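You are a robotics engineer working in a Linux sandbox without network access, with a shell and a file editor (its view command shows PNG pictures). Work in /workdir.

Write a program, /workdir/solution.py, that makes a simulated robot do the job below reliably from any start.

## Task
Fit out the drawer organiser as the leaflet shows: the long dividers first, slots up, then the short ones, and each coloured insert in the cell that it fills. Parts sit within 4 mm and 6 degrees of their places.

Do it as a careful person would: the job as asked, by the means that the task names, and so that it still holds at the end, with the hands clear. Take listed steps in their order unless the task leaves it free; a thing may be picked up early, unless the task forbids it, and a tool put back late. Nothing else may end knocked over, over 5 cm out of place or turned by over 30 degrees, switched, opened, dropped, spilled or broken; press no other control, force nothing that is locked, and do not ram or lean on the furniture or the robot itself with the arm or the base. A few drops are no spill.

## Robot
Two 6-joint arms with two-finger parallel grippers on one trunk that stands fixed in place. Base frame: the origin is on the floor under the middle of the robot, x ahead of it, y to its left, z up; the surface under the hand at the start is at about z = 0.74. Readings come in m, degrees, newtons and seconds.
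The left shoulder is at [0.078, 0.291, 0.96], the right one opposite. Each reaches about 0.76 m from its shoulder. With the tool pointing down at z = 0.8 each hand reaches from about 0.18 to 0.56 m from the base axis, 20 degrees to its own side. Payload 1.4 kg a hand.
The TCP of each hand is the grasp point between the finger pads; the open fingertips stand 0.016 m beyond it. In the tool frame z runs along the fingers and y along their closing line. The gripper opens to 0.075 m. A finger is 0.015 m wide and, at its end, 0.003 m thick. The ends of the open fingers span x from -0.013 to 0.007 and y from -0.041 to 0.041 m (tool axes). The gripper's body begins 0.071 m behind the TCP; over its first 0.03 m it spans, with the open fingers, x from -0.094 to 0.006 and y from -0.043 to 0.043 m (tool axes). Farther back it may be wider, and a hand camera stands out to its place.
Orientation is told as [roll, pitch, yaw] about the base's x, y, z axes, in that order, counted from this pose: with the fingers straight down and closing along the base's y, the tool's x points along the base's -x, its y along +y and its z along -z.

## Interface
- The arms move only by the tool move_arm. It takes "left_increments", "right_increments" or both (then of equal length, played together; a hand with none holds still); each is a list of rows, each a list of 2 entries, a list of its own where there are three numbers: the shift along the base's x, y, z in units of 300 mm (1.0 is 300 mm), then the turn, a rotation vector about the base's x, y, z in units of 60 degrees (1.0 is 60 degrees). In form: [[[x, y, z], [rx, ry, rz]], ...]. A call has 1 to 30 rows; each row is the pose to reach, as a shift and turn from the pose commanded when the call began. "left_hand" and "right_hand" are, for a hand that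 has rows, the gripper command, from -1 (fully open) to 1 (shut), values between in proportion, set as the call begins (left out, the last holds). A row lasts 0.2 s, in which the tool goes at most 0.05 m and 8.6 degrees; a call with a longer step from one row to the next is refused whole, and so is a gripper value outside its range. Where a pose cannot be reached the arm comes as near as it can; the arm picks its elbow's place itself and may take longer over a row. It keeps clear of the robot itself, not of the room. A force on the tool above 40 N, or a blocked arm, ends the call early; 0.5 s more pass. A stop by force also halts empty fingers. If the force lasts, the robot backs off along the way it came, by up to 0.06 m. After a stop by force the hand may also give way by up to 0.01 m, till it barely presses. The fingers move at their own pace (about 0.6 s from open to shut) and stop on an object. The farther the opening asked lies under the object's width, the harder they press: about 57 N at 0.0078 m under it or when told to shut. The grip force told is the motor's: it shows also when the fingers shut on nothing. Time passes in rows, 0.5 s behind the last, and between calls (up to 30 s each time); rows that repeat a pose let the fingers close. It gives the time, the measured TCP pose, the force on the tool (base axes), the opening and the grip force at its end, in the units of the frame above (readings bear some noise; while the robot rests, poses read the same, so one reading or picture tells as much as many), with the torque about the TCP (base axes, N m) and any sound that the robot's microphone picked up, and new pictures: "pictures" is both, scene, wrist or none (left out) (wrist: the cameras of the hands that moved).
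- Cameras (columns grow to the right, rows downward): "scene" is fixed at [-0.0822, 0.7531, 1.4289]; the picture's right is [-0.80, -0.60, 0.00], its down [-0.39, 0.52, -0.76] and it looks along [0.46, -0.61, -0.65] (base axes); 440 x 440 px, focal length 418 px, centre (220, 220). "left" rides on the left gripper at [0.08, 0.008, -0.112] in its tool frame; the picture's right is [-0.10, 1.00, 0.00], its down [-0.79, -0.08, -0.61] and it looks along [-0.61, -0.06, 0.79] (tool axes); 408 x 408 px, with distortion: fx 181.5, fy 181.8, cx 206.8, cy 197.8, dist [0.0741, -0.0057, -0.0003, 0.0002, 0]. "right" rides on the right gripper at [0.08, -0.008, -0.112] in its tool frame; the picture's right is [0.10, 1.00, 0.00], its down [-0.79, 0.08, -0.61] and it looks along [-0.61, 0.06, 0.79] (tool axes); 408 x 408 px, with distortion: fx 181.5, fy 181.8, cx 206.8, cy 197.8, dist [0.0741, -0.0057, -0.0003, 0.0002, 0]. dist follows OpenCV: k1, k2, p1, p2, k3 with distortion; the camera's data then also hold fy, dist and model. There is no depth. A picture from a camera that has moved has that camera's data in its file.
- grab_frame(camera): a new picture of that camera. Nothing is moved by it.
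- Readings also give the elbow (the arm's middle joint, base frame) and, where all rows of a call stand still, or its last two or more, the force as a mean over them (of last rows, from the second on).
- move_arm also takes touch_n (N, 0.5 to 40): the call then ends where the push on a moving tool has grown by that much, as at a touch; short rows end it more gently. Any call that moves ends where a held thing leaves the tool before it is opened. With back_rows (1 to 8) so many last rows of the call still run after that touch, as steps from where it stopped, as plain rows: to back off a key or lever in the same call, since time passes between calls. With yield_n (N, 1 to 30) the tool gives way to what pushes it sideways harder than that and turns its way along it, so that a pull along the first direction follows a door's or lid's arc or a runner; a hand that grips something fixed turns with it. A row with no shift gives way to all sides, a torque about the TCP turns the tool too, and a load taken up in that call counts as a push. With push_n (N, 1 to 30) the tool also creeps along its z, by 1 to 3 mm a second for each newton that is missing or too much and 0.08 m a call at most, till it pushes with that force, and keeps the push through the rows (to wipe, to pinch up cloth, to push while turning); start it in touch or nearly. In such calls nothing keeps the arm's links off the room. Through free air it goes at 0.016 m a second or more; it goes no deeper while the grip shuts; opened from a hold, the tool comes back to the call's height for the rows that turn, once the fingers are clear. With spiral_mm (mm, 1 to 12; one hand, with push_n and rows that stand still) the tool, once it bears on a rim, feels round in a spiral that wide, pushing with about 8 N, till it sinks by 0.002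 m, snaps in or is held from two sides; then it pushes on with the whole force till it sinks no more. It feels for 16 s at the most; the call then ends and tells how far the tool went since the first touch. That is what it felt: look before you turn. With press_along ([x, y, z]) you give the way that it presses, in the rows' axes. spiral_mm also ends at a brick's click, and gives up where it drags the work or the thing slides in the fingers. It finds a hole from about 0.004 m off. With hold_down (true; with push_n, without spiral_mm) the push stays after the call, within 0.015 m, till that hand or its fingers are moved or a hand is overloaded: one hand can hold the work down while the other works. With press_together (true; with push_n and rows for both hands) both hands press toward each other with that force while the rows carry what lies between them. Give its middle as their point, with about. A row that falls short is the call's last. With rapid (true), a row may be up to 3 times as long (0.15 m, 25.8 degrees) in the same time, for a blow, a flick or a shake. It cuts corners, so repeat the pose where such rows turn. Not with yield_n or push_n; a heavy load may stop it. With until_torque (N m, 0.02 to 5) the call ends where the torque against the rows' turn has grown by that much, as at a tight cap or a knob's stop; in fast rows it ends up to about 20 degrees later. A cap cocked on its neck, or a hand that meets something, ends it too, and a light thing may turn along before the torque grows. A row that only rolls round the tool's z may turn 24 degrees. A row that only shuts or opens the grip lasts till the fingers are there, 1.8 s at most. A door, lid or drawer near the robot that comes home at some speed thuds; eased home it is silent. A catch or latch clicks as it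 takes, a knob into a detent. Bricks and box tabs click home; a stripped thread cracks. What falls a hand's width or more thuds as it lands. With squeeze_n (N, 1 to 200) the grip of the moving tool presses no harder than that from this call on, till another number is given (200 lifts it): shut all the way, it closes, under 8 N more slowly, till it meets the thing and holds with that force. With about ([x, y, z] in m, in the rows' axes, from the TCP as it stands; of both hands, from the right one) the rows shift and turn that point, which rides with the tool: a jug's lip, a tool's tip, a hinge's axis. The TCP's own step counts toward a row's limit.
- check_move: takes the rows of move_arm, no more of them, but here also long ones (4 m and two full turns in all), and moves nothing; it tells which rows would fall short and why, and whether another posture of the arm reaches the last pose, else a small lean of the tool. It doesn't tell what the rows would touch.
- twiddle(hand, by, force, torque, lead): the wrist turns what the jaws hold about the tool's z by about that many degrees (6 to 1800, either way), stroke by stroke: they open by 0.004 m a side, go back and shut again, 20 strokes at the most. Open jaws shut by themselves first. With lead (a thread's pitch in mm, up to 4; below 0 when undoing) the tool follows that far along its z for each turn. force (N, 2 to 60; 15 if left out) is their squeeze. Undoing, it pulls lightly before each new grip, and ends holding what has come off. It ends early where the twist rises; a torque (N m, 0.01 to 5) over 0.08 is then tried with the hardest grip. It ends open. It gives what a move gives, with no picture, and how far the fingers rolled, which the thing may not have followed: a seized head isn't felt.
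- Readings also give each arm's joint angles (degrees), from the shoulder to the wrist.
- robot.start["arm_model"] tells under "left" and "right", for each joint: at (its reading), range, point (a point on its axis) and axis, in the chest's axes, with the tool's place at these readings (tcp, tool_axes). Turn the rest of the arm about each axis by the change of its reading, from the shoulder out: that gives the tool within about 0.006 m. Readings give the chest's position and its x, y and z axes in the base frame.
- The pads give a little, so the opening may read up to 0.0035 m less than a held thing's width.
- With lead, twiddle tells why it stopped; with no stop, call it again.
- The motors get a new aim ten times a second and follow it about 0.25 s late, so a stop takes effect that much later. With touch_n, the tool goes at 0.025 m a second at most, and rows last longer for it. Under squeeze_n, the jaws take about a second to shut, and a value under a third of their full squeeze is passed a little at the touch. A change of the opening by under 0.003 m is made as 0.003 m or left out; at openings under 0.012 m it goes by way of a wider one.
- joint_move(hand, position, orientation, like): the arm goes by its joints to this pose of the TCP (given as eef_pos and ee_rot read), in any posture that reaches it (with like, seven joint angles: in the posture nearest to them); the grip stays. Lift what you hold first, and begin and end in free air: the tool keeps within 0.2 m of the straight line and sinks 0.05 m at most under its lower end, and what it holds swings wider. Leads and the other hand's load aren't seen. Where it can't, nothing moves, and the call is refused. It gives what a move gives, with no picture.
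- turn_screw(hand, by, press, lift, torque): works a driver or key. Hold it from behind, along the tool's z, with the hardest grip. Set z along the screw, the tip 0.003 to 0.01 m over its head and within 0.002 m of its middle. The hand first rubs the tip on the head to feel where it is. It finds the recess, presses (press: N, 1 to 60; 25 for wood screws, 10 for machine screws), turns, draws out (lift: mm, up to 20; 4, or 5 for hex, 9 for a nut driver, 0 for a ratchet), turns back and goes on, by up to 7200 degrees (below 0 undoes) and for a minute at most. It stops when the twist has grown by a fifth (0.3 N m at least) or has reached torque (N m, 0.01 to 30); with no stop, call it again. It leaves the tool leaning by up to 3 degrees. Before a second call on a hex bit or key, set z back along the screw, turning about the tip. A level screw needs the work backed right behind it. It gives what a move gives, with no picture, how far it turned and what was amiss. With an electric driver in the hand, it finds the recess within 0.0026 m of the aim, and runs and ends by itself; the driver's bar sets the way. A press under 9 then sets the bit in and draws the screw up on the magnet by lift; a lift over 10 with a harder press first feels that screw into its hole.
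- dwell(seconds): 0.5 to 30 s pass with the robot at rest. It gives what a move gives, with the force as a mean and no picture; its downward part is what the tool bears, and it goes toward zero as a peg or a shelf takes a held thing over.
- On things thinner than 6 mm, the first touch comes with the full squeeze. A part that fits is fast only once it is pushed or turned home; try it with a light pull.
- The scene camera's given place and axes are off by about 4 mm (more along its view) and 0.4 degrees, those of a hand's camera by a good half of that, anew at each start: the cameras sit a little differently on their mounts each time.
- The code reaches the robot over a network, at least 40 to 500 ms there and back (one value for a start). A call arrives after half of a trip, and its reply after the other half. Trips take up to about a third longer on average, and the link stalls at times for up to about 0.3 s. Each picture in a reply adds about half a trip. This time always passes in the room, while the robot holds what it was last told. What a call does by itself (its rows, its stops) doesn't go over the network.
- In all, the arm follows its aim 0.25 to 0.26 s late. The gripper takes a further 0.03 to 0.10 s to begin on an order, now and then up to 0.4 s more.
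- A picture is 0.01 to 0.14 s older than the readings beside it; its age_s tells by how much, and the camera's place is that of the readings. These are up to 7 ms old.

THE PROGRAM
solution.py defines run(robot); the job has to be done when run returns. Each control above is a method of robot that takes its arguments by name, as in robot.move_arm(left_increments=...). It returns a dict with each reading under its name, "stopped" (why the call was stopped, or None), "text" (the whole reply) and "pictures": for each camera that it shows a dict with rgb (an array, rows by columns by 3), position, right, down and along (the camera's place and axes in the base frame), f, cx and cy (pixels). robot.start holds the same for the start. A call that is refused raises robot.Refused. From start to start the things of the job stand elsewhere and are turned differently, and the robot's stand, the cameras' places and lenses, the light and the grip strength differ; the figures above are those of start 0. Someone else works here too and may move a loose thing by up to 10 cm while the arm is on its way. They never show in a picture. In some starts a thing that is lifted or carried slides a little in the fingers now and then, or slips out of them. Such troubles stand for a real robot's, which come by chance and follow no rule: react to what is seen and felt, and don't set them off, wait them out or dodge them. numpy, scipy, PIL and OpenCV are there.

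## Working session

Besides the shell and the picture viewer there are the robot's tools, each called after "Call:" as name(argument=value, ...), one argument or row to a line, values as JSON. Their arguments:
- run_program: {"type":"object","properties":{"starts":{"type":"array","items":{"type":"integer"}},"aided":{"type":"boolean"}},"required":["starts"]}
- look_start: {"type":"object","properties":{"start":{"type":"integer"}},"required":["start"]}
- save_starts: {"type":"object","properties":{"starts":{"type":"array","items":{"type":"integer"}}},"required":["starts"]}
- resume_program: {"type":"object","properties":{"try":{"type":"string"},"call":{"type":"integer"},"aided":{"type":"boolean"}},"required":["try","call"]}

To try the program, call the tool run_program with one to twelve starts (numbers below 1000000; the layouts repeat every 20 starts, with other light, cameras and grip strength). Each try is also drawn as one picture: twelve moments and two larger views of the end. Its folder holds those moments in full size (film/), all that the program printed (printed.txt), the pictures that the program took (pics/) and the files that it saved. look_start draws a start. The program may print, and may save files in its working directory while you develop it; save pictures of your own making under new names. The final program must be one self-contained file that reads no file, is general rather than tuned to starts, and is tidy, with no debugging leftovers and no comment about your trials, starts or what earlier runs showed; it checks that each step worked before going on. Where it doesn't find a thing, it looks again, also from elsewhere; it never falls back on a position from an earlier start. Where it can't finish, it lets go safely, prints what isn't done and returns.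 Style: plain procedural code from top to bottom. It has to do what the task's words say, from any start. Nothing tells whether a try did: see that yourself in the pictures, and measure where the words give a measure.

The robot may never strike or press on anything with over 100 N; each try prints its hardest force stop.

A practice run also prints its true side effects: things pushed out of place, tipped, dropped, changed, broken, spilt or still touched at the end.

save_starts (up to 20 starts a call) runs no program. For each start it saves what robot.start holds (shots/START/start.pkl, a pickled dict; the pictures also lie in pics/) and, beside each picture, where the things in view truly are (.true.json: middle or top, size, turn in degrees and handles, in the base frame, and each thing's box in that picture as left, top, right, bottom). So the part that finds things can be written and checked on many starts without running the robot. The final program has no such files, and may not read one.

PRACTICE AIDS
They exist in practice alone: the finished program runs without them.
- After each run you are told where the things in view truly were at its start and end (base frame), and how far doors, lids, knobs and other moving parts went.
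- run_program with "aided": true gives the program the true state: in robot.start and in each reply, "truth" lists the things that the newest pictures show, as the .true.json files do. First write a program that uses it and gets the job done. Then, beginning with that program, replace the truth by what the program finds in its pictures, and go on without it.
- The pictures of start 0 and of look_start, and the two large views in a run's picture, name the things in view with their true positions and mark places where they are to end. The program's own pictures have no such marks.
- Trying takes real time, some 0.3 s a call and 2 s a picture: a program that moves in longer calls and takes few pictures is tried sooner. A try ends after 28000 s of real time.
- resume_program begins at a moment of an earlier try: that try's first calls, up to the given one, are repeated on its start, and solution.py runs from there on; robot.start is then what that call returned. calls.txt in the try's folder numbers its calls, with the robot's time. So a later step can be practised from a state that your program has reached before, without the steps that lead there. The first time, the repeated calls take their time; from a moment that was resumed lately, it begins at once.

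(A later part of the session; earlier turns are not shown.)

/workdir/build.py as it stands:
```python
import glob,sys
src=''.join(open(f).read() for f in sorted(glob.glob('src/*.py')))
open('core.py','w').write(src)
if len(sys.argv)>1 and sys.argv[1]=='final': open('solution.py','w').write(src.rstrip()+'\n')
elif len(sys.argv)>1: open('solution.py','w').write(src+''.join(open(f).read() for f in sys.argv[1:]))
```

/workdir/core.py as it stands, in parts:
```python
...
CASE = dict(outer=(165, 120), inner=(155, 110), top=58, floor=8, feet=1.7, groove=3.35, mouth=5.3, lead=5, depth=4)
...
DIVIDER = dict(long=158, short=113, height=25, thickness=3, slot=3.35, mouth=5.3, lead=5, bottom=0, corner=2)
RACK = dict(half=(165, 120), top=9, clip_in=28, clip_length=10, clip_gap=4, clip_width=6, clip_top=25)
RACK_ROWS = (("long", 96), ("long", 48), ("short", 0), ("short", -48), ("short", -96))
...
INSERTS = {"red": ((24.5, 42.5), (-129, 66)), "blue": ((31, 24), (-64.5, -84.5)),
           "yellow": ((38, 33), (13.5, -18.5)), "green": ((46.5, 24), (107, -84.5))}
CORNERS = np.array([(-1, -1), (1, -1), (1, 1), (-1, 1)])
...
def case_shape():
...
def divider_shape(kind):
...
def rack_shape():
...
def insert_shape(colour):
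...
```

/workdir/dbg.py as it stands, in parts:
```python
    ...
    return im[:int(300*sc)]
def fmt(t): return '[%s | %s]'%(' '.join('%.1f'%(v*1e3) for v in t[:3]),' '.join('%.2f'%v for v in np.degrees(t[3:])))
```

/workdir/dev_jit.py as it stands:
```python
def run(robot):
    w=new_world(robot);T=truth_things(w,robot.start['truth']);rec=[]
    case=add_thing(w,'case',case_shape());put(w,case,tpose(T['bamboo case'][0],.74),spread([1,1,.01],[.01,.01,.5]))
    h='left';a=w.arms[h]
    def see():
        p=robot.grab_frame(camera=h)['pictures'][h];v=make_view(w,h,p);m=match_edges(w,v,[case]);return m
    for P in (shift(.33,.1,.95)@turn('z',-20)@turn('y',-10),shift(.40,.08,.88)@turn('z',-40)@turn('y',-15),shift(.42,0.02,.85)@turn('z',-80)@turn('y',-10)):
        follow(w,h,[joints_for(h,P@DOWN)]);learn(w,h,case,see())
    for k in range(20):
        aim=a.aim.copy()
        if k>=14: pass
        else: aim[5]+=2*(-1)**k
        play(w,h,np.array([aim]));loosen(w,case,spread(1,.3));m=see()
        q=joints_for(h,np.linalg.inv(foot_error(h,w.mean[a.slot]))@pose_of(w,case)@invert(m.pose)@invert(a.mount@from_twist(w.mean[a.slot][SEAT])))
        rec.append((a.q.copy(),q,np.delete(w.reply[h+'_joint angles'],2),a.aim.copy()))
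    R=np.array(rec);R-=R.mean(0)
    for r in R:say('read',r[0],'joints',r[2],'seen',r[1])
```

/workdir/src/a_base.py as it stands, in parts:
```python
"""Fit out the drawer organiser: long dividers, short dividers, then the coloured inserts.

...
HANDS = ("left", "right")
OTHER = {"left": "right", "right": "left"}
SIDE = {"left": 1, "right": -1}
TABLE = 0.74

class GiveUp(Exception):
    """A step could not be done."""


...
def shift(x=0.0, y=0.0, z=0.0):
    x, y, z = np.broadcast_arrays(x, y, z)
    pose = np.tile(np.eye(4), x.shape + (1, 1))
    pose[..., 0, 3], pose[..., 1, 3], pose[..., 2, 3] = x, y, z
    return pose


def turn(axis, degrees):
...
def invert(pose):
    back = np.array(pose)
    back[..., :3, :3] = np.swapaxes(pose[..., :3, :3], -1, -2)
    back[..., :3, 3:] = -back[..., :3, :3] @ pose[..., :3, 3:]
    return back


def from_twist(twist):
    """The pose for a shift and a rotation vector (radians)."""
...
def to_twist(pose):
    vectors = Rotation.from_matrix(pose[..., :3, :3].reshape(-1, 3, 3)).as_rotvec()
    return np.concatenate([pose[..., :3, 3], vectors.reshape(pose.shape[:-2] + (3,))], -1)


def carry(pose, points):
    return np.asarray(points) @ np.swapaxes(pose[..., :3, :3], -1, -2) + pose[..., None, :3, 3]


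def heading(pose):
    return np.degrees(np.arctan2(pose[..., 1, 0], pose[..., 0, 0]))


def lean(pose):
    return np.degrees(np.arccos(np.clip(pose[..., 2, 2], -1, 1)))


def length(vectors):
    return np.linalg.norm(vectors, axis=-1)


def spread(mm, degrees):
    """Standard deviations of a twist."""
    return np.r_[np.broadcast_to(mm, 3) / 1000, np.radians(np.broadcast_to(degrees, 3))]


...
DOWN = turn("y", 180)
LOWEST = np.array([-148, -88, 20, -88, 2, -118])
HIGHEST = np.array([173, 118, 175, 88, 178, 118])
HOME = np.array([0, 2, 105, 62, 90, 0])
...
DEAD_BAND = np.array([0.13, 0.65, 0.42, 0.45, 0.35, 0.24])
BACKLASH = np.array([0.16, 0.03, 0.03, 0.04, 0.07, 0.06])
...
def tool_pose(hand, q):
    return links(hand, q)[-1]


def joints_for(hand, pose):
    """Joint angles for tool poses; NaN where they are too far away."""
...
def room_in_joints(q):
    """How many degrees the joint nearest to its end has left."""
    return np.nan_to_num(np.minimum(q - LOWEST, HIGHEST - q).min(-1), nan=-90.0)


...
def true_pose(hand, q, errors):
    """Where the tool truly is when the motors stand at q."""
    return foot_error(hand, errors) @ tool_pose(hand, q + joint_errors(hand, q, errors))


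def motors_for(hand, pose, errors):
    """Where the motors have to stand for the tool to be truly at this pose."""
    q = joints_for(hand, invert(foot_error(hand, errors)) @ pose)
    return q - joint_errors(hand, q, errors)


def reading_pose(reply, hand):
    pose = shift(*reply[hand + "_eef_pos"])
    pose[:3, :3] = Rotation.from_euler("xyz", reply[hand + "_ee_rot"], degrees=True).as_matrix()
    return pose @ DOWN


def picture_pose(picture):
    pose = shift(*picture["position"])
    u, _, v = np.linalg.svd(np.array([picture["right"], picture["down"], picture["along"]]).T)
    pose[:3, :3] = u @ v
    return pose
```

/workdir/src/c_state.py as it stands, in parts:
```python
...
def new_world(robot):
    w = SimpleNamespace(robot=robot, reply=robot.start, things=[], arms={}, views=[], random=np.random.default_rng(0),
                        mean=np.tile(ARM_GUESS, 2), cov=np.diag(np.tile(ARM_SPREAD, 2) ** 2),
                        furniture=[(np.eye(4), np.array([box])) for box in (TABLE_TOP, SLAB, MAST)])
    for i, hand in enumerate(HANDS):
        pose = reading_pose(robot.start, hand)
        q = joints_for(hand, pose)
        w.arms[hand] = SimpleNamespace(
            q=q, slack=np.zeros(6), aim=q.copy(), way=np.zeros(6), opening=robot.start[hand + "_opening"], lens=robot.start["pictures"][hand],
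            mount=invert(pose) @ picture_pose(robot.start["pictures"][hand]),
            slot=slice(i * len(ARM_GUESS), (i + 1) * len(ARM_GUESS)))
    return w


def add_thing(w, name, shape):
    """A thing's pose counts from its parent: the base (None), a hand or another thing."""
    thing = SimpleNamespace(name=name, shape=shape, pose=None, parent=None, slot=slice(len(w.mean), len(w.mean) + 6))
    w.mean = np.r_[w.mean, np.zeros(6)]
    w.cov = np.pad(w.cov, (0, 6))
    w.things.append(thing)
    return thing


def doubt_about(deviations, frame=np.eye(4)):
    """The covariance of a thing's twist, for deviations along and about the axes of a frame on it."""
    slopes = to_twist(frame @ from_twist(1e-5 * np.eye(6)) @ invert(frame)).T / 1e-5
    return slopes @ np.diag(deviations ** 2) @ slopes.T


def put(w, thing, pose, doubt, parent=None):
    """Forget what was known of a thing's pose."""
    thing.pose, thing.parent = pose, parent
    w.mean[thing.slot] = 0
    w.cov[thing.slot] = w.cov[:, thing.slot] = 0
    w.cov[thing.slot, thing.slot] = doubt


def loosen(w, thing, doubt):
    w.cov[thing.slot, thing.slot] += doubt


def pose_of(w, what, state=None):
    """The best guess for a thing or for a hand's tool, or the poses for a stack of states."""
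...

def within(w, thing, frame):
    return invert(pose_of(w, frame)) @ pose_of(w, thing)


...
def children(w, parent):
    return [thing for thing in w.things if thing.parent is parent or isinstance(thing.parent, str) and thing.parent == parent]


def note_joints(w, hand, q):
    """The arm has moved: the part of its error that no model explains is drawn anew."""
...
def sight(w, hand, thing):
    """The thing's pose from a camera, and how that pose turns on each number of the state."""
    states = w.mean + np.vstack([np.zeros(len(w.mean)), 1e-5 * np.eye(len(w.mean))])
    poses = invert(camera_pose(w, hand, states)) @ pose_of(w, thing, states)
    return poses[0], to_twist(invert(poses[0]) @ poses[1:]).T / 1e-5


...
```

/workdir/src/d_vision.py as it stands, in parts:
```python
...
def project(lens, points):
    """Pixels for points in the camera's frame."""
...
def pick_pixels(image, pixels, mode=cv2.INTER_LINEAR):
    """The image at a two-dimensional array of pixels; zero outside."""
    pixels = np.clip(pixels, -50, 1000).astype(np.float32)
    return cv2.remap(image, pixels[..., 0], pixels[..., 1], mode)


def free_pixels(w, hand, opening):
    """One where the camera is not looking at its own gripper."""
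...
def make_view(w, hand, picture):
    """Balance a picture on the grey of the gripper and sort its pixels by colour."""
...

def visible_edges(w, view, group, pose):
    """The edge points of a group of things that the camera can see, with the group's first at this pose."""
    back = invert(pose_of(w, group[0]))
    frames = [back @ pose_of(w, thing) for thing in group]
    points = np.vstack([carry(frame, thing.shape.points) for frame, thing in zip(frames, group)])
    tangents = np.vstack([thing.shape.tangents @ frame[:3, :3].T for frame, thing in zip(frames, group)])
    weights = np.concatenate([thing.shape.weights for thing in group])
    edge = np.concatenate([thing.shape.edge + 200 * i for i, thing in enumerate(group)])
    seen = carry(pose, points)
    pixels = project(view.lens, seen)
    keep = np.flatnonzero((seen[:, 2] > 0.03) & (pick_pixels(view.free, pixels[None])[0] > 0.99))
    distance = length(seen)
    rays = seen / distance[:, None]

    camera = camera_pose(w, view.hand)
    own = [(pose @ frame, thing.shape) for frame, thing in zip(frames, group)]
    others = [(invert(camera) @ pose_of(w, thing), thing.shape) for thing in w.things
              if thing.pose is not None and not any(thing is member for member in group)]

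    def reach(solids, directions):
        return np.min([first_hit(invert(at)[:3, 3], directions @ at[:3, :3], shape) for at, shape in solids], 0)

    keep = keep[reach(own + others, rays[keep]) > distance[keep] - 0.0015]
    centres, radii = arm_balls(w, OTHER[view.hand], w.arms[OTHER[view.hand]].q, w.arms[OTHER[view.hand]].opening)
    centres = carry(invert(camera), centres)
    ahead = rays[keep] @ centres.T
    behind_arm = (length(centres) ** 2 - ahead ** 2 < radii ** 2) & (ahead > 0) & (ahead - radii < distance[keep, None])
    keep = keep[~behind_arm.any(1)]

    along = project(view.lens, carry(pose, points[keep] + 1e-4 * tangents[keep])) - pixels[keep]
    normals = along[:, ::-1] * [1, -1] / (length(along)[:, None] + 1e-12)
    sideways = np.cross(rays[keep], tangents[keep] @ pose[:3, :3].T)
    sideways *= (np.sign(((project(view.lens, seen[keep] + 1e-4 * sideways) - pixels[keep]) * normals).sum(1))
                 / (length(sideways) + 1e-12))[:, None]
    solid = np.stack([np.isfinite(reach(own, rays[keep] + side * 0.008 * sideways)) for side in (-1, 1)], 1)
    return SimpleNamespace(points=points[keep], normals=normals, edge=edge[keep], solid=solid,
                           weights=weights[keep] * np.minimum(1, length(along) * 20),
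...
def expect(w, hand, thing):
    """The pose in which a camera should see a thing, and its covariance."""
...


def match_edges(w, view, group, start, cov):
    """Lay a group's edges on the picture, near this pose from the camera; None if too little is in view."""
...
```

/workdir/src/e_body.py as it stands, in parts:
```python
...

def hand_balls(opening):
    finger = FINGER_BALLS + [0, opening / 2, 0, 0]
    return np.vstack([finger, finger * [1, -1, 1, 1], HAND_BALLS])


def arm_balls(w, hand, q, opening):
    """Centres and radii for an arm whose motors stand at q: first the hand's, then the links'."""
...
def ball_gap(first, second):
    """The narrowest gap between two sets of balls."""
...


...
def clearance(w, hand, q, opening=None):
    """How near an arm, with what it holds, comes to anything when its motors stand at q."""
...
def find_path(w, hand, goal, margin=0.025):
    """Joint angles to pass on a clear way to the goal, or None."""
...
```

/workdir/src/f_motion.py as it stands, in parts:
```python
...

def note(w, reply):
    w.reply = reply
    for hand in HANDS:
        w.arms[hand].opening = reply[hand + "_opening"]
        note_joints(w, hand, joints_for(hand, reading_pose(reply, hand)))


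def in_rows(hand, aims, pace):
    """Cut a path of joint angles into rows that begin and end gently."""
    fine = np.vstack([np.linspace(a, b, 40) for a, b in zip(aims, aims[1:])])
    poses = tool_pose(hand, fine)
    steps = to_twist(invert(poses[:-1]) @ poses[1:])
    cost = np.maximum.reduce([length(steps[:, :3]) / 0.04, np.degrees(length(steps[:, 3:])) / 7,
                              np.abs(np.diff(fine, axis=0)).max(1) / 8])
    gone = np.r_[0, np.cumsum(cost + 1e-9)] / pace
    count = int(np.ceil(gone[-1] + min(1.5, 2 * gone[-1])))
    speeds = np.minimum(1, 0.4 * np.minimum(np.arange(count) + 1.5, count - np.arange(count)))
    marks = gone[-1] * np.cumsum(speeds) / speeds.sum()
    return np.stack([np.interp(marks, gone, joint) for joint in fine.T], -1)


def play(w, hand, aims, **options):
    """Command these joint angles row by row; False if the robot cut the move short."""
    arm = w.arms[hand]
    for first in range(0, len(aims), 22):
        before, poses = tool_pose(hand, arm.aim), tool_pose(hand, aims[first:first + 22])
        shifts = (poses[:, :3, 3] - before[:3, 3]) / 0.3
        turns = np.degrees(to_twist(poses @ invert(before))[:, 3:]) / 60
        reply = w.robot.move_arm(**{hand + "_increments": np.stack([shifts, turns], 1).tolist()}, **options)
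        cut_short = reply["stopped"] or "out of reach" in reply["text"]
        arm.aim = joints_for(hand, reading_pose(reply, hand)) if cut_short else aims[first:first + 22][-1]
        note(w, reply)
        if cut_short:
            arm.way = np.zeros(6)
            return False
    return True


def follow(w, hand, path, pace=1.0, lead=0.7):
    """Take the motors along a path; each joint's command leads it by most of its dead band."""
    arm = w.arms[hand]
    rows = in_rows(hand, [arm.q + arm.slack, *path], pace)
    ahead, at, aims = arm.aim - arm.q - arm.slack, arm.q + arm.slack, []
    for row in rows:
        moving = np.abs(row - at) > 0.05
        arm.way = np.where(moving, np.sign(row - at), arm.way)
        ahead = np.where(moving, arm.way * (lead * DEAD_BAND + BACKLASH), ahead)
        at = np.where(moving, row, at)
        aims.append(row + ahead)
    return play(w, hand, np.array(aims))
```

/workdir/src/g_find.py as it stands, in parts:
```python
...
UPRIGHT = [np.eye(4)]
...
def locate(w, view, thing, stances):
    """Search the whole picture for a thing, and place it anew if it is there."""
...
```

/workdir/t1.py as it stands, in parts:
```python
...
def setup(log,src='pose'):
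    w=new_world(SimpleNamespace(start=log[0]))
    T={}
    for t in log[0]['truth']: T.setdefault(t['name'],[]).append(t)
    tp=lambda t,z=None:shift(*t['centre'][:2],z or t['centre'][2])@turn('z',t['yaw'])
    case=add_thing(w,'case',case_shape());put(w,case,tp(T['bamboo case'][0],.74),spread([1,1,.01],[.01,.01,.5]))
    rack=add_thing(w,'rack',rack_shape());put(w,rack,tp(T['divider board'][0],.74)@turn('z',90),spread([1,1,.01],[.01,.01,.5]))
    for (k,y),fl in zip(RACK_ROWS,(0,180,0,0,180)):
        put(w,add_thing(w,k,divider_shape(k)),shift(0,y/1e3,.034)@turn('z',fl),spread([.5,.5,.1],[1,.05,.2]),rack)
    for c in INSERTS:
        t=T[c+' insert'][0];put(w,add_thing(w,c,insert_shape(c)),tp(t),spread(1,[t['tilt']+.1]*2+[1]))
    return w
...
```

View /workdir/v/a.png

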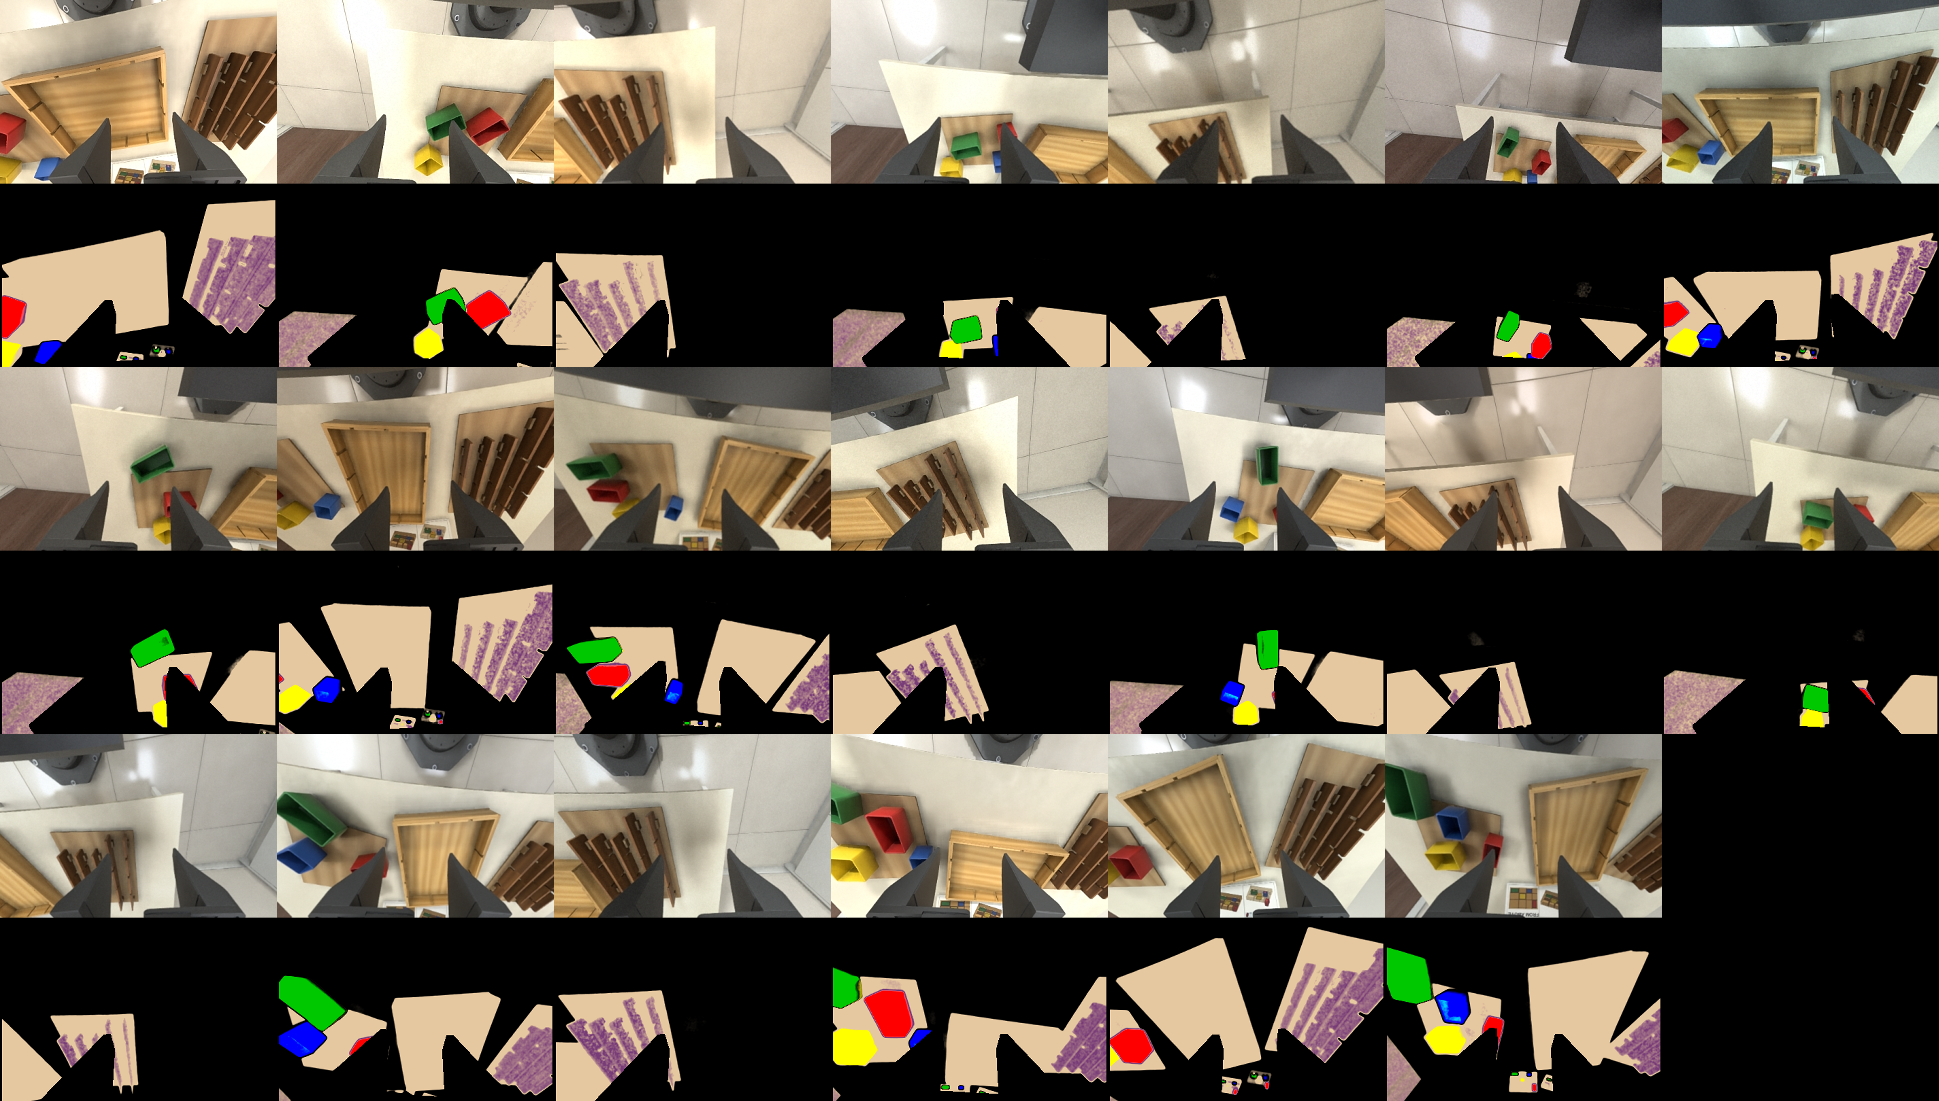

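```bash
cd /workdir; python3 - <<'E'
s=open('src/a_base.py').read()
s=s.replace("LOWEST = np.array([-148, -88, 20,","LOWEST = np.array([-148, -88, 28,")
s=s.replace('''class GiveUp(Exception):
    """A step could not be done."""''','''class Trouble(Exception):
    """A step did not work."""''')
open('src/a_base.py','w').write(s)
s=open('src/c_state.py').read()
s=s.replace("way=np.zeros(6), ","way=np.zeros(6), bias=np.zeros(6), visited=[],\n            ").replace("views=[], ","")
open('src/c_state.py','w').write(s)
s=open('src/f_motion.py').read()
a=s.index('def note(');b=s.index('def in_rows')
s=s[:a]+'''def note(w, reply, mover):
    """Take in a reply's readings; the noise on those of an arm that stood still is left out."""
    for hand in HANDS:
        arm, pose = w.arms[hand], reading_pose(reply, hand)
        arm.opening = reply[hand + "_opening"]
        change = to_twist(invert(tool_pose(hand, arm.q)) @ pose)
        if hand == mover or length(change[:3]) > 0.002 or length(change[3:]) > np.radians(0.5):
            note_joints(w, hand, joints_of(reply, hand))


'''+s[b:]
s=s.replace("note(w, reply)\n","note(w, reply, hand)\n").replace("joints_for(hand, reading_pose(reply, hand)) if cut_short","joints_of(reply, hand) if cut_short")
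a=s.index('def follow')
s=s[:a]+'''def follow(w, hand, path, pace=1.0):
    """Take the joints along a path; each joint's command leads it by its dead band."""
    arm = w.arms[hand]
    at = arm.q + arm.slack
    lead, aims = arm.aim - at, []
    for row in in_rows(hand, [at, *path], pace):
        moving = np.abs(row - at) > 0.1
        lead = np.where(moving, np.sign(row - at) * (DEAD_BAND + BACKLASH) + arm.bias, lead)
        at = np.where(moving, row, at)
        aims.append(at + lead)
    if not play(w, hand, np.array(aims)):
        raise Trouble(f"the {hand} arm was stopped")


def motors(w, hand, pose):
    return motors_for(hand, pose, w.mean[w.arms[hand].slot])


def travel(w, hand, goal):
    """Go to these joint angles by a clear way; the other arm makes room if it has to."""
    path = find_path(w, hand, goal) if room_in_joints(goal) > 0 else None
    if path is None and not children(w, OTHER[hand]):
        follow(w, OTHER[hand], find_path(w, OTHER[hand], HOME) or [w.arms[OTHER[hand]].q])
        path = find_path(w, hand, goal) if room_in_joints(goal) > 0 else None
    if path is None:
        raise Trouble(f"no clear way for the {hand} arm")
    follow(w, hand, path)


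def glide(w, hand, pose, pace=0.5):
    """Take the tool straight to a pose."""
    start = pose_of(w, hand)
    path = motors(w, hand, start @ from_twist(np.linspace(0, 1, 7)[1:, None] * to_twist(invert(start) @ pose)))
    if room_in_joints(path).min() < -2:
        raise Trouble(f"the {hand} arm cannot reach")
    follow(w, hand, path, pace)


def settle(w, hand, pose, points, tolerance, tries=6):
    """Nudge the tool till these points of its frame are where the pose puts them; returns the last miss."""
    arm, goal = w.arms[hand], motors(w, hand, pose)
    for left in range(tries, -1, -1):
        miss = length((carry(pose_of(w, hand), points) - carry(pose, points)) * [1, 1, 0.5]).max()
        if miss < tolerance or not left:
            return miss
        glide(w, hand, pose, pace=0.3)
        arm.bias = np.clip(arm.bias + 0.35 * (goal - arm.q - arm.slack), -1, 1)


def set_jaws(w, hand, opening):
    """Open the jaws this wide, or shut them with 0."""
    play(w, hand, np.array([w.arms[hand].aim] * 2), **{hand + "_hand": 1 - 2 * opening / 0.075})


'''
s=s.replace("            arm.way = np.zeros(6)\n","")
open('src/f_motion.py','w').write(s)
s=open('src/c_state.py').read()
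s=s.replace("way=np.zeros(6), ","")
open('src/c_state.py','w').write(s)
s=open('src/a_base.py').read()
s=s.replace('''def picture_pose''','''def joints_of(reply, hand):
    """The pose is read more finely than the joints; near a straight elbow the joints' own readings are better."""
    told, q = np.delete(reply[hand + "_joint angles"], 2), joints_for(hand, reading_pose(reply, hand))
    return q if np.abs(q - told).max() < 0.25 else told


def picture_pose''')
open('src/a_base.py','w').write(s)
E
cat >> src/g_find.py <<'E'


def leeway(w, thing):
    """How far a thing may have been nudged, or may have slid in the fingers."""
    if isinstance(thing.parent, str):
        return doubt_about(spread([5, 0.5, 5], [0.5, 5, 0.5]), invert(within(w, thing, thing.parent)))
    if thing.name in ("case", "rack"):
        return doubt_about(spread([6, 6, 0], [0, 0, 2]))
    return doubt_about(spread(4, 3))


def recognise(w, view, thing, suspect=False):
    """Learn from a thing's edges: True if it is seen about where it should be, False if not, None if it is out of view."""
    group = [thing] + children(w, thing)
    start, cov = expect(w, view.hand, thing)
    match = match_edges(w, view, group, start, cov)
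    if match is None:
        return None
    plain = match.edges.weights.sum() > 25
    if plain and (suspect or match.quality < 0.5):
        wide = match_edges(w, view, group, start, cov + leeway(w, thing))
        if wide and wide.quality > 0.42 and wide.merit > match.merit + 2 + 0.05 * match.score:
            loosen(w, thing, leeway(w, thing))
            match = wide
    if match.quality < 0.35:
        return False if plain else None
    learn(w, view.hand, thing, match)
    return True


def check_direction(w, view, thing):
    """The case and the dividers are almost alike from both ends: keep the way round that the pictures favour."""
    start, cov = expect(w, view.hand, thing)
    matches = [match_edges(w, view, [thing], pose, cov) for pose in (start, start @ turn("z", 180))]
    if all(matches):
        thing.votes += matches[0].score * (1 - matches[1].quality / matches[0].quality) if matches[0].quality > 0.35 else 0
    if thing.votes < -2:
        thing.votes, flip = -thing.votes, np.ones(len(w.mean))
        flip[thing.slot] = [-1, -1, 1, -1, -1, 1]
        thing.pose, w.mean, w.cov = thing.pose @ turn("z", 180), w.mean * flip, w.cov * np.outer(flip, flip)


def snap(w, hand):
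    w.arms[hand].visited.append(w.arms[hand].q)
    return make_view(w, hand, w.robot.grab_frame(camera=hand)["pictures"][hand])


def view_worth(w, hand, q, thing):
    """How much pictures from these joint angles would tell about a thing's pose."""
    arm, other = w.arms[hand], w.arms[OTHER[hand]]
    chosen = w.random.permutation(len(thing.shape.points))[:70]
    points, tangents = thing.shape.points[chosen], thing.shape.tangents[chosen]
    poses = invert(true_pose(hand, q, w.mean[arm.slot]) @ arm.mount) @ pose_of(w, thing)
    seen = carry(poses, points)
    distance = length(seen)
    weights = (seen[..., 2] > 0.05) * pick_pixels(cv2.erode(free_pixels(w, hand, arm.opening), np.ones((21, 21))), project(arm.lens, seen))
    centres, radii = arm_balls(w, OTHER[hand], other.q, other.opening)
    centres = carry(poses @ invert(pose_of(w, thing)), centres)
    weights *= ~hidden(seen, centres, radii) * thing.shape.weights[chosen]
    across = np.cross(seen @ poses[:, :3, :3] / distance[..., None], tangents)
    slopes = np.concatenate([across, np.cross(points, across)], -1) * spread(2, 1) / (distance[..., None] + 0.1) / 0.006
    information = np.swapaxes(slopes * weights[..., None], 1, 2) @ slopes
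    return np.linalg.slogdet(np.eye(6) + information)[1] + 12 * weights.sum(1) / thing.shape.weights[chosen].sum()


def go_and_see(w, hand, things, keep_off=None, nearest=0.13):
    """Take a camera to a new place from which it sees these things well, the first above all."""
    arm, draw = w.arms[hand], lambda low, high: w.random.uniform(low, high, 6000)
    poses = turn("z", draw(-180, 180)) @ turn("y", draw(-55, 15)) @ turn("x", draw(-35, 35)) @ DOWN
    rays = np.stack([draw(-0.4, 0.4), draw(-0.7, -0.2), draw(1, 1)], -1)
    targets = carry(arm.mount, rays * (draw(nearest, 0.45) / length(rays))[:, None])
    poses[:, :3, 3] = pose_of(w, things[0])[:3, 3] - (poses[:, :3, :3] @ targets[..., None])[..., 0]
    q = motors(w, hand, poses[poses[:, 2, 3] > TABLE + 0.1])
    q = q[room_in_joints(q) > 8][:700]
    q = q[clearance(w, hand, q) > 0.03]
    if keep_off is not None:
        q = q[ball_gap(arm_balls(w, hand, q, arm.opening), arm_balls(w, OTHER[hand], keep_off, 0.03)) > 0.03]
    if len(q):
        worth = sum(view_worth(w, hand, q, thing) / (1 + 2 * i) for i, thing in enumerate(things)) - 0.01 * length(q - arm.q)
        worth -= sum(3 * np.exp(-(length(q - before) / 50) ** 2) for before in arm.visited[-5:])
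        for goal in q[np.argsort(-worth)[:6]]:
            path = find_path(w, hand, goal)
            if path:
                follow(w, hand, path)
                return snap(w, hand)
    return None


LOOKOUTS = ((0.36, 0.30, 0, -15), (0.36, 0.10, -20, -15), (0.28, 0.32, 0, -5), (0.44, 0.33, 0, -15), (0.34, 0.46, 20, -15),
            (0.42, 0.0, -50, -15), (0.30, 0.05, -70, -5), (0.42, 0.25, 60, -15), (0.42, 0.25, -70, -15))


def lookout(w, hand, number):
    """A picture from high above the table."""
    x, y, yaw, pitch = LOOKOUTS[number]
    pose = shift(x, SIDE[hand] * y, 0.975) @ turn("z", SIDE[hand] * yaw) @ turn("y", pitch) @ DOWN
    travel(w, hand, motors(w, hand, pose))
    return snap(w, hand)


def survey(w):
    """Find every thing, and learn the arms' errors from many views of the case."""
    for hand in HANDS:
        set_jaws(w, hand, READY)
        travel(w, hand, HOME)
    for hand, wanted in (("left", [w.rack, w.case]), ("right", [w.case] + w.inserts)):
        for number in range(len(LOOKOUTS)):
            view = lookout(w, hand, number)
            for thing in wanted:
                if thing.pose is None:
                    locate(w, view, thing, UPRIGHT)
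                elif recognise(w, view, thing) is False:
                    locate(w, view, thing, UPRIGHT)
            if number and all(thing.pose is not None for thing in wanted):
                break
        travel(w, hand, HOME)
    corners = carry(pose_of(w, w.case), np.c_[CORNERS * CASE["outer"], [0] * 4] / 1000)
    w.furniture.append((shift(corners[:, 0].max(), corners[:, 1].mean(), TABLE) @ turn("y", 33), np.array([LEAFLET])))
    for hand, targets in (("left", [w.rack] * 3 + [w.case] * 3), ("right", w.inserts[:2] + [w.case] * 3)):
        for target in targets:
            view = go_and_see(w, hand, [target])
            for thing in [w.case, w.rack] + w.inserts:
                if recognise(w, view, thing) and thing is target and thing.name in ("case", "rack"):
                    for part in children(w, thing) or [thing]:
                        check_direction(w, view, part)
        travel(w, hand, HOME)


E
python3 - <<'E'
s=open('/workdir/src/c_state.py').read()
s=s.replace("MAST = ","LEAFLET = ((0, -0.26, 0), (0.2, 0.26, 0.33))\nMAST = ")
s=s.replace("pose=None, parent=None, slot","pose=None, parent=None, votes=0,\n                            slot")
s=s.replace('''    return w


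def add_thing''','''    w.case, w.rack = add_thing(w, "case", case_shape()), add_thing(w, "rack", rack_shape())
    w.dividers = [add_thing(w, kind, divider_shape(kind)) for kind, _ in RACK_ROWS]
    w.inserts = [add_thing(w, colour, insert_shape(colour)) for colour in INSERTS]
    for divider, (_, y) in zip(w.dividers, RACK_ROWS):
        pose = shift(0, y / 1000, (RACK["top"] + DIVIDER["height"]) / 1000)
        put(w, divider, pose, doubt_about(spread([1, 0.5, 0.1], [1, 0.05, 0.2])), w.rack)
    return w


def add_thing''')
s=s.replace('''def within(''','''def is_found(thing):
    return thing.pose is not None and (not isinstance(thing.parent, SimpleNamespace) or is_found(thing.parent))


def within(''')
open('/workdir/src/c_state.py','w').write(s)
s=open('/workdir/src/e_body.py').read()
s=s.replace("if thing.pose is not None and","if is_found(thing) and")
s=s.replace("def hand_balls","READY = 0.026\n\n\ndef hand_balls",1).replace("/ 1000}\n\n\nREADY","/ 1000}\nREADY")
open('/workdir/src/e_body.py','w').write(s)
s=open('/workdir/src/d_vision.py').read()
s=s.replace("if thing.pose is not None and","if is_found(thing) and")
s=s.replace('''    centres = carry(invert(camera), centres)
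    ahead = rays[keep] @ centres.T
    behind_arm = (length(centres) ** 2 - ahead ** 2 < radii ** 2) & (ahead > 0) & (ahead - radii < distance[keep, None])
    keep = keep[~behind_arm.any(1)]
''','''    keep = keep[~hidden(seen[keep], carry(invert(camera), centres), radii)]
''')
s=s.replace('''def visible_edges''','''def hidden(points, centres, radii):
    """Which points lie behind a ball, all in the camera's frame."""
    distance = length(points)[..., None]
    ahead = points / distance @ np.swapaxes(centres, -1, -2)
    return ((length(centres)[..., None, :] ** 2 - ahead ** 2 < radii ** 2) & (ahead > 0) & (ahead - radii < distance)).any(-1)


def visible_edges''')
open('/workdir/src/d_vision.py','w').write(s)
E
cat > dev_common.py <<'E'


# ---- dev only
import pickle, builtins, time, traceback, os
LOG=open('log.txt','w')
DEV=SimpleNamespace(calls=0,pics=0,t0=time.time(),w=None,truth={},views=[],time=0)
def say(*a): builtins.print('%3d'%DEV.calls,*a,file=LOG,flush=True)
np.set_printoptions(precision=2,suppress=True,linewidth=200)
def tpose(t,z=None): return shift(*t['centre'][:2],z or t['centre'][2])@turn('z',t['yaw'])
def fmt(t): return '[%s | %s]'%(' '.join('%.1f'%(v*1e3) for v in t[:3]),' '.join('%.2f'%v for v in np.degrees(t[3:])))
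def nm(t): return t if isinstance(t,str) or t is None else t.name+(str([d is t for d in DEV.w.dividers].index(True)) if t.name in('long','short') else '')
class Spy:
    def __init__(s,r): s.r=r;s.start=r.start;s.take(r.start)
    def take(s,rep):
        DEV.time=rep.get('time_s',DEV.time)
        T={}
        for t in rep.get('truth') or []: T.setdefault(t['name'],[]).append(t)
        DEV.truth.update(T);DEV.new=T
    def __getattr__(s,k):
        def f(**a):
            DEV.calls+=1;rep=getattr(s.r,k)(**a);s.take(rep)
            if k!='grab_frame': DEV.reply=rep
            extra=[l for l in rep['text'].split('\n') if not l.split(':')[0].startswith(('left_','right_','time_s','chest'))]
            if k!='grab_frame' and (rep['stopped'] or len(' '.join(extra))>0) and ' '.join(extra)[:25] not in DEV.__dict__.setdefault('boring',set()):
                say('  TEXT',rep['stopped'],' '.join(extra)[:300])
            return rep
        return f
def wrap(name,before=None,after=None):
    f=globals()[name]
    def g(*a,**k):
        if before: before(*a,**k)
        r=f(*a,**k)
        if after: after(r,*a,**k)
        return r
    globals()[name]=g
_nw=new_world
def new_world(robot):
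    DEV.w=_nw(Spy(robot));return DEV.w
def freeze(w):
    import copy
    lens={h:w.arms[h].lens for h in HANDS};memo={id(w.robot):None,id(w.reply):None,id(getattr(w,'tables',0)):{}}
    for t in w.things: memo[id(t.shape)]=None
    for h in HANDS: memo[id(lens[h])]=None
    return copy.deepcopy(w,memo)
def _snap(view,w,hand):
    DEV.pics+=1;say('snap',DEV.pics,hand,'t=%.0f'%DEV.time,'cam',view.camera[:3,3].round(3)*100)
    os.makedirs('views',exist_ok=True)
    pickle.dump(dict(w=freeze(w),hand=hand,pic=view.lens,truth=DEV.new),open('views/%03d.pkl'%DEV.pics,'wb'))
wrap('snap',after=_snap)
_learn=learn
def learn(w,hand,thing,match):
    p0=sight(w,hand,thing)[0];_learn(w,hand,thing,match)
    say('    learn',nm(thing),'q%.2f n%.0f s%.0f'%(match.quality,match.edges.weights.sum(),match.surprise),fmt(to_twist(invert(p0)@sight(w,hand,thing)[0])))
wrap('recognise',after=lambda r,w,v,t,*a,**k: r is False and say('    NOT SEEN',nm(t)))
wrap('locate',after=lambda r,w,v,t,*a,**k: say('    locate',nm(t),bool(r)))
wrap('check_direction',after=lambda r,w,v,t: say('    votes',nm(t),'%.1f'%t.votes,'%.0f'%heading(pose_of(w,t))))
def report(w):
    names={'case':'bamboo case','rack':'divider board','long':'long divider','short':'short divider',**{c:c+' insert' for c in INSERTS}}
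    for t in w.things:
        if not is_found(t): say('MISSING',nm(t));continue
        P=pose_of(w,t);tr=min(DEV.truth.get(names[t.name],[]),key=lambda x:length(P[:3,3]-x['centre']),default=None)
        if tr: say('  true',nm(t),(P[:3,3]-tr['centre'])*1e3,'yaw %.1f'%((heading(P)-tr['yaw']+90)%360-90),'lean %.1f/%s'%(lean(P),tr['tilt']))
    say('leaflet',DEV.truth.get('leaflet'),DEV.truth.get('bin board'))
    for h in HANDS: say(h,w.mean[w.arms[h].slot][:21]*np.r_[[1]*6,[1e3]*3,1,1,[1e3]*3,[57.3]*3,[1]*4])
    say('real time %.0f cpu %.0f'%(time.time()-DEV.t0,time.process_time()))
E
cat > dev_survey.py <<'E'
def run(robot):
    w=new_world(robot)
    try: survey(w)
    except Exception: say(traceback.format_exc())
    report(w);pickle.dump(freeze(w),open('world.pkl','wb'))
E
python3 build.py dev_common.py dev_survey.py
```

```text
(no output)
```

Call:
run_program(
  starts=[2],
  aided=true,
)

```text
start 2: the program crashed; ended at 8 s after 6 calls; force stops 0; side effects: none; picture: runs/009_start2/film.png
truly, at the start (base frame, m): bamboo case middle [0.572, -0.169, 0.769], turned 0.0 degrees; long divider middle [0.536, 0.314, 0.774], turned 3.0 degrees; long divider middle [0.539, 0.267, 0.774], turned -177.0 degrees; short divider middle [0.541, 0.219, 0.774], turned 3.0 degrees; short divider middle [0.544, 0.171, 0.774], turned 3.0 degrees; short divider middle [0.546, 0.123, 0.774], turned -177.0 degrees; red insert middle [0.545, -0.407, 0.783], turned 73.0 degrees; yellow insert middle [0.687, -0.519, 0.783], turned 128.0 degrees; green insert middle [0.451, -0.551, 0.783], turned -21.0 degrees; blue insert middle [0.675, -0.422, 0.783], turned 12.0 degrees; divider board middle [0.541, 0.219, 0.752], turned -87.0 degrees
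truly, at the end (base frame, m): bamboo case middle [0.572, -0.169, 0.769], turned 0.0 degrees; long divider middle [0.536, 0.314, 0.774], turned 3.0 degrees; long divider middle [0.539, 0.267, 0.774], turned -177.0 degrees; short divider middle [0.541, 0.219, 0.774], turned 3.0 degrees; short divider middle [0.544, 0.171, 0.774], turned 3.0 degrees; short divider middle [0.546, 0.123, 0.774], turned -177.0 degrees; red insert middle [0.545, -0.407, 0.783], turned 73.0 degrees; yellow insert middle [0.687, -0.519, 0.783], turned 128.0 degrees; green insert middle [0.451, -0.551, 0.783], turned -21.0 degrees; blue insert middle [0.675, -0.422, 0.783], turned 12.0 degrees; divider board middle [0.541, 0.219, 0.752], turned -87.0 degrees; bin board middle [0.575, -0.498, 0.744], turned -94.0 degrees
'world.pkl','wb'))
                          ~~~~~~^^^
  File "solution.py", line 1108, in freeze
    return copy.deepcopy(w,memo)
           ~~~~~~~~~~~~~^^^^^^^^
    y = _reconstruct(x, memo, *rv)
    state = deepcopy(state, memo)
    y = copier(x, memo)
    y[deepcopy(key, memo)] = deepcopy(value, memo)
                             ~~~~~~~~^^^^^^^^^^^^^
    y = _reconstruct(x, memo, *rv)
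    y = func(*args)
    args = (deepcopy(arg, memo) for arg in args)
            ~~~~~~~~^^^^^^^^^^^
    y = _reconstruct(x, memo, *rv)
    state = deepcopy(state, memo)
    y = copier(x, memo)
    y = [deepcopy(a, memo) for a in x]
         ~~~~~~~~^^^^^^^^^
    y = _reconstruct(x, memo, *rv)
    y.__setstate__(state)
    ~~~~~~~~~~~~~~^^^^^^^
  File "<stringsource>", line 17, in numpy.random.bit_generator.SeedSequence.__setstate_cython__
  File "<stringsource>", line 12, in numpy.random.bit_generator.__pyx_unpickle_SeedSequence__set_state
TypeError: an integer is required
```

```bash
cd /workdir; cut -c1-220 runs/009_start2/log.txt; ls runs/009_start2 runs/009_start2/views | head -30
```

```text
  1   TEXT None left joints allow a turn about the tool's z of: [100.0, -150.0]
  2   TEXT None left joints allow a turn about the tool's z of: [120.0, -120.0]
  3   TEXT None right joints allow a turn about the tool's z of: [180.0, -70.0]
  4   TEXT None right joints allow a turn about the tool's z of: [120.0, -120.0]
  5   TEXT None left joints allow a turn about the tool's z of: [120.0, -120.0]
  6 snap 1 left t=8 cam [ 25.4  30.6 106.2]
  6 Traceback (most recent call last):
  File "solution.py", line 1132, in run
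    try: survey(w)
         ~~~~~~^^^
  File "solution.py", line 1044, in survey
    view = lookout(w, hand, number)
  File "solution.py", line 1034, in lookout
    return snap(w, hand)
  File "solution.py", line 1097, in g
    if after: after(r,*a,**k)
              ~~~~~^^^^^^^^^^
  File "solution.py", line 1112, in _snap
    pickle.dump(dict(w=freeze(w),hand=hand,pic=view.lens,truth=DEV.new),open('views/%03d.pkl'%DEV.pics,'wb'))
                       ~~~~~~^^^
  File "solution.py", line 1108, in freeze
    return copy.deepcopy(w,memo)
           ~~~~~~~~~~~~~^^^^^^^^
    y = _reconstruct(x, memo, *rv)
    state = deepcopy(state, memo)
    y = copier(x, memo)
    y[deepcopy(key, memo)] = deepcopy(value, memo)
                             ~~~~~~~~^^^^^^^^^^^^^
    y = _reconstruct(x, memo, *rv)
    y = func(*args)
    args = (deepcopy(arg, memo) for arg in args)
            ~~~~~~~~^^^^^^^^^^^
    y = _reconstruct(x, memo, *rv)
    state = deepcopy(state, memo)
    y = copier(x, memo)
    y = [deepcopy(a, memo) for a in x]
         ~~~~~~~~^^^^^^^^^
    y = _reconstruct(x, memo, *rv)
    y.__setstate__(state)
    ~~~~~~~~~~~~~~^^^^^^^
  File "<stringsource>", line 17, in numpy.random.bit_generator.SeedSequence.__setstate_cython__
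  File "<stringsource>", line 12, in numpy.random.bit_generator.__pyx_unpickle_SeedSequence__set_state
TypeError: an integer is required

  6 MISSING case
  6 MISSING rack
  6 MISSING long0
  6 MISSING long1
  6 MISSING short2
  6 MISSING short3
  6 MISSING short4
  6 MISSING red
  6 MISSING blue
  6 MISSING yellow
  6 MISSING green
  6 leaflet None [{'name': 'bin board', 'centre': [0.575, -0.498, 0.744], 'size': [0.23, 0.25, 0.009], 'yaw': -94.0, 'tilt': 0, 'foot_top_z': [0.74, 0.749]}]
  6 left [ 0.    0.    0.    0.    0.    0.    0.    0.    0.    0.   -1.    0.    0.    0.    0.    0.    0.    0.02  0.04  0.55  0.5 ]
  6 right [ 0.    0.    0.    0.    0.    0.    0.    0.    0.    0.   -1.    0.    0.    0.    0.    0.    0.    0.02  0.04  0.55  0.5 ]
  6 real time 5 cpu 1
runs/009_start2:
calls.txt
film
film.png
log.txt
pics
printed.txt
solution.py
views

runs/009_start2/views:
```

```bash
cd /workdir; python3 - <<'E'
s=open('dev_common.py').read()
s=s.replace("memo={id(w.robot):None,id(w.reply):None,id(getattr(w,'tables',0)):{}}","memo={id(w.robot):None,id(w.reply):None}\n    if hasattr(w,'tables'): memo[id(w.tables)]={}")
s=s.replace("('left_','right_','time_s','chest')","('left_','right_','time_s','chest','left joints allow','right joints allow')")
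s=s.replace("say(traceback.format_exc())","say(traceback.format_exc(limit=-5))")
open('dev_common.py','w').write(s)
E
sed -i 's/format_exc()/format_exc(limit=-4)/' dev_survey.py; python3 build.py dev_common.py dev_survey.py; python3 - <<'E'
import os;os.makedirs('/tmp/x',exist_ok=True);os.chdir('/tmp/x')
exec(open('/workdir/solution.py').read())
st=pickle.load(open('/workdir/shots/3/start.pkl','rb'));w=new_world(SimpleNamespace(start=st));print(len(pickle.dumps(freeze(w))))
v=make_view(w,'left',st['pictures']['left']);t0=time.time()
for t in [w.case,w.rack]+w.inserts: print(t.name,bool(locate(w,v,t,UPRIGHT)),time.time()-t0)
q=np.array([HOME]*5)+0.;print(view_worth(w,'left',q,w.case),clearance(w,'left',q),tool_pose('left',HOME))
print(open('log.txt').read())
E
```

```text
120106
case True 2.331225633621216
rack True 4.95220422744751
red False 5.109753370285034
blue True 5.523949384689331
yellow True 5.811360597610474
green False 5.966065406799316
[10.83 10.83 10.83 10.83 10.83] [0.05 0.05 0.05 0.05 0.05] [[-0.98  0.    0.19  0.34]
 [ 0.    1.    0.    0.3 ]
 [-0.19  0.   -0.98  0.97]
 [ 0.    0.    0.    1.  ]]
  0     learn case q0.66 n472 s1 [-1.5 0.4 4.6 | 0.69 0.09 1.77]
  0     locate case True
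  0     learn rack q0.76 n888 s2 [-1.6 -11.1 -1.5 | -0.17 0.10 -2.10]
  0     locate rack True
  0     locate red False
  0     learn blue q0.67 n84 s1 [5.0 -6.5 -0.8 | -1.12 -0.36 4.96]
  0     locate blue True
  0     learn yellow q0.63 n96 s1 [6.1 -2.2 -2.6 | -1.16 -4.62 0.32]
  0     locate yellow True
  0     locate green False
```

Call:
run_program(
  starts=[2],
  aided=true,
)

```text
start 2: the program ran to its end; ended at 51 s after 30 calls; force stops 0; side effects: none; picture: runs/010_start2/film.png
truly, at the start (base frame, m): bamboo case middle [0.572, -0.169, 0.769], turned 0.0 degrees; long divider middle [0.536, 0.314, 0.774], turned 3.0 degrees; long divider middle [0.539, 0.267, 0.774], turned -177.0 degrees; short divider middle [0.541, 0.219, 0.774], turned 3.0 degrees; short divider middle [0.544, 0.171, 0.774], turned 3.0 degrees; short divider middle [0.546, 0.123, 0.774], turned -177.0 degrees; red insert middle [0.545, -0.407, 0.783], turned 73.0 degrees; yellow insert middle [0.687, -0.519, 0.783], turned 128.0 degrees; green insert middle [0.451, -0.551, 0.783], turned -21.0 degrees; blue insert middle [0.675, -0.422, 0.783], turned 12.0 degrees; divider board middle [0.541, 0.219, 0.752], turned -87.0 degrees
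truly, at the end (base frame, m): bamboo case middle [0.572, -0.169, 0.769], turned 0.0 degrees; long divider middle [0.536, 0.314, 0.774], turned 3.0 degrees; long divider middle [0.539, 0.267, 0.774], turned -177.0 degrees; short divider middle [0.541, 0.219, 0.774], turned 3.0 degrees; short divider middle [0.544, 0.171, 0.774], turned 3.0 degrees; short divider middle [0.546, 0.123, 0.774], turned -177.0 degrees; red insert middle [0.545, -0.407, 0.783], turned 73.0 degrees; yellow insert middle [0.687, -0.519, 0.783], turned 128.0 degrees; green insert middle [0.451, -0.551, 0.783], turned -21.0 degrees; blue insert middle [0.675, -0.422, 0.783], turned 12.0 degrees; divider board middle [0.541, 0.219, 0.752], turned -87.0 degrees; bin board middle [0.575, -0.498, 0.744], turned -94.0 degrees
```

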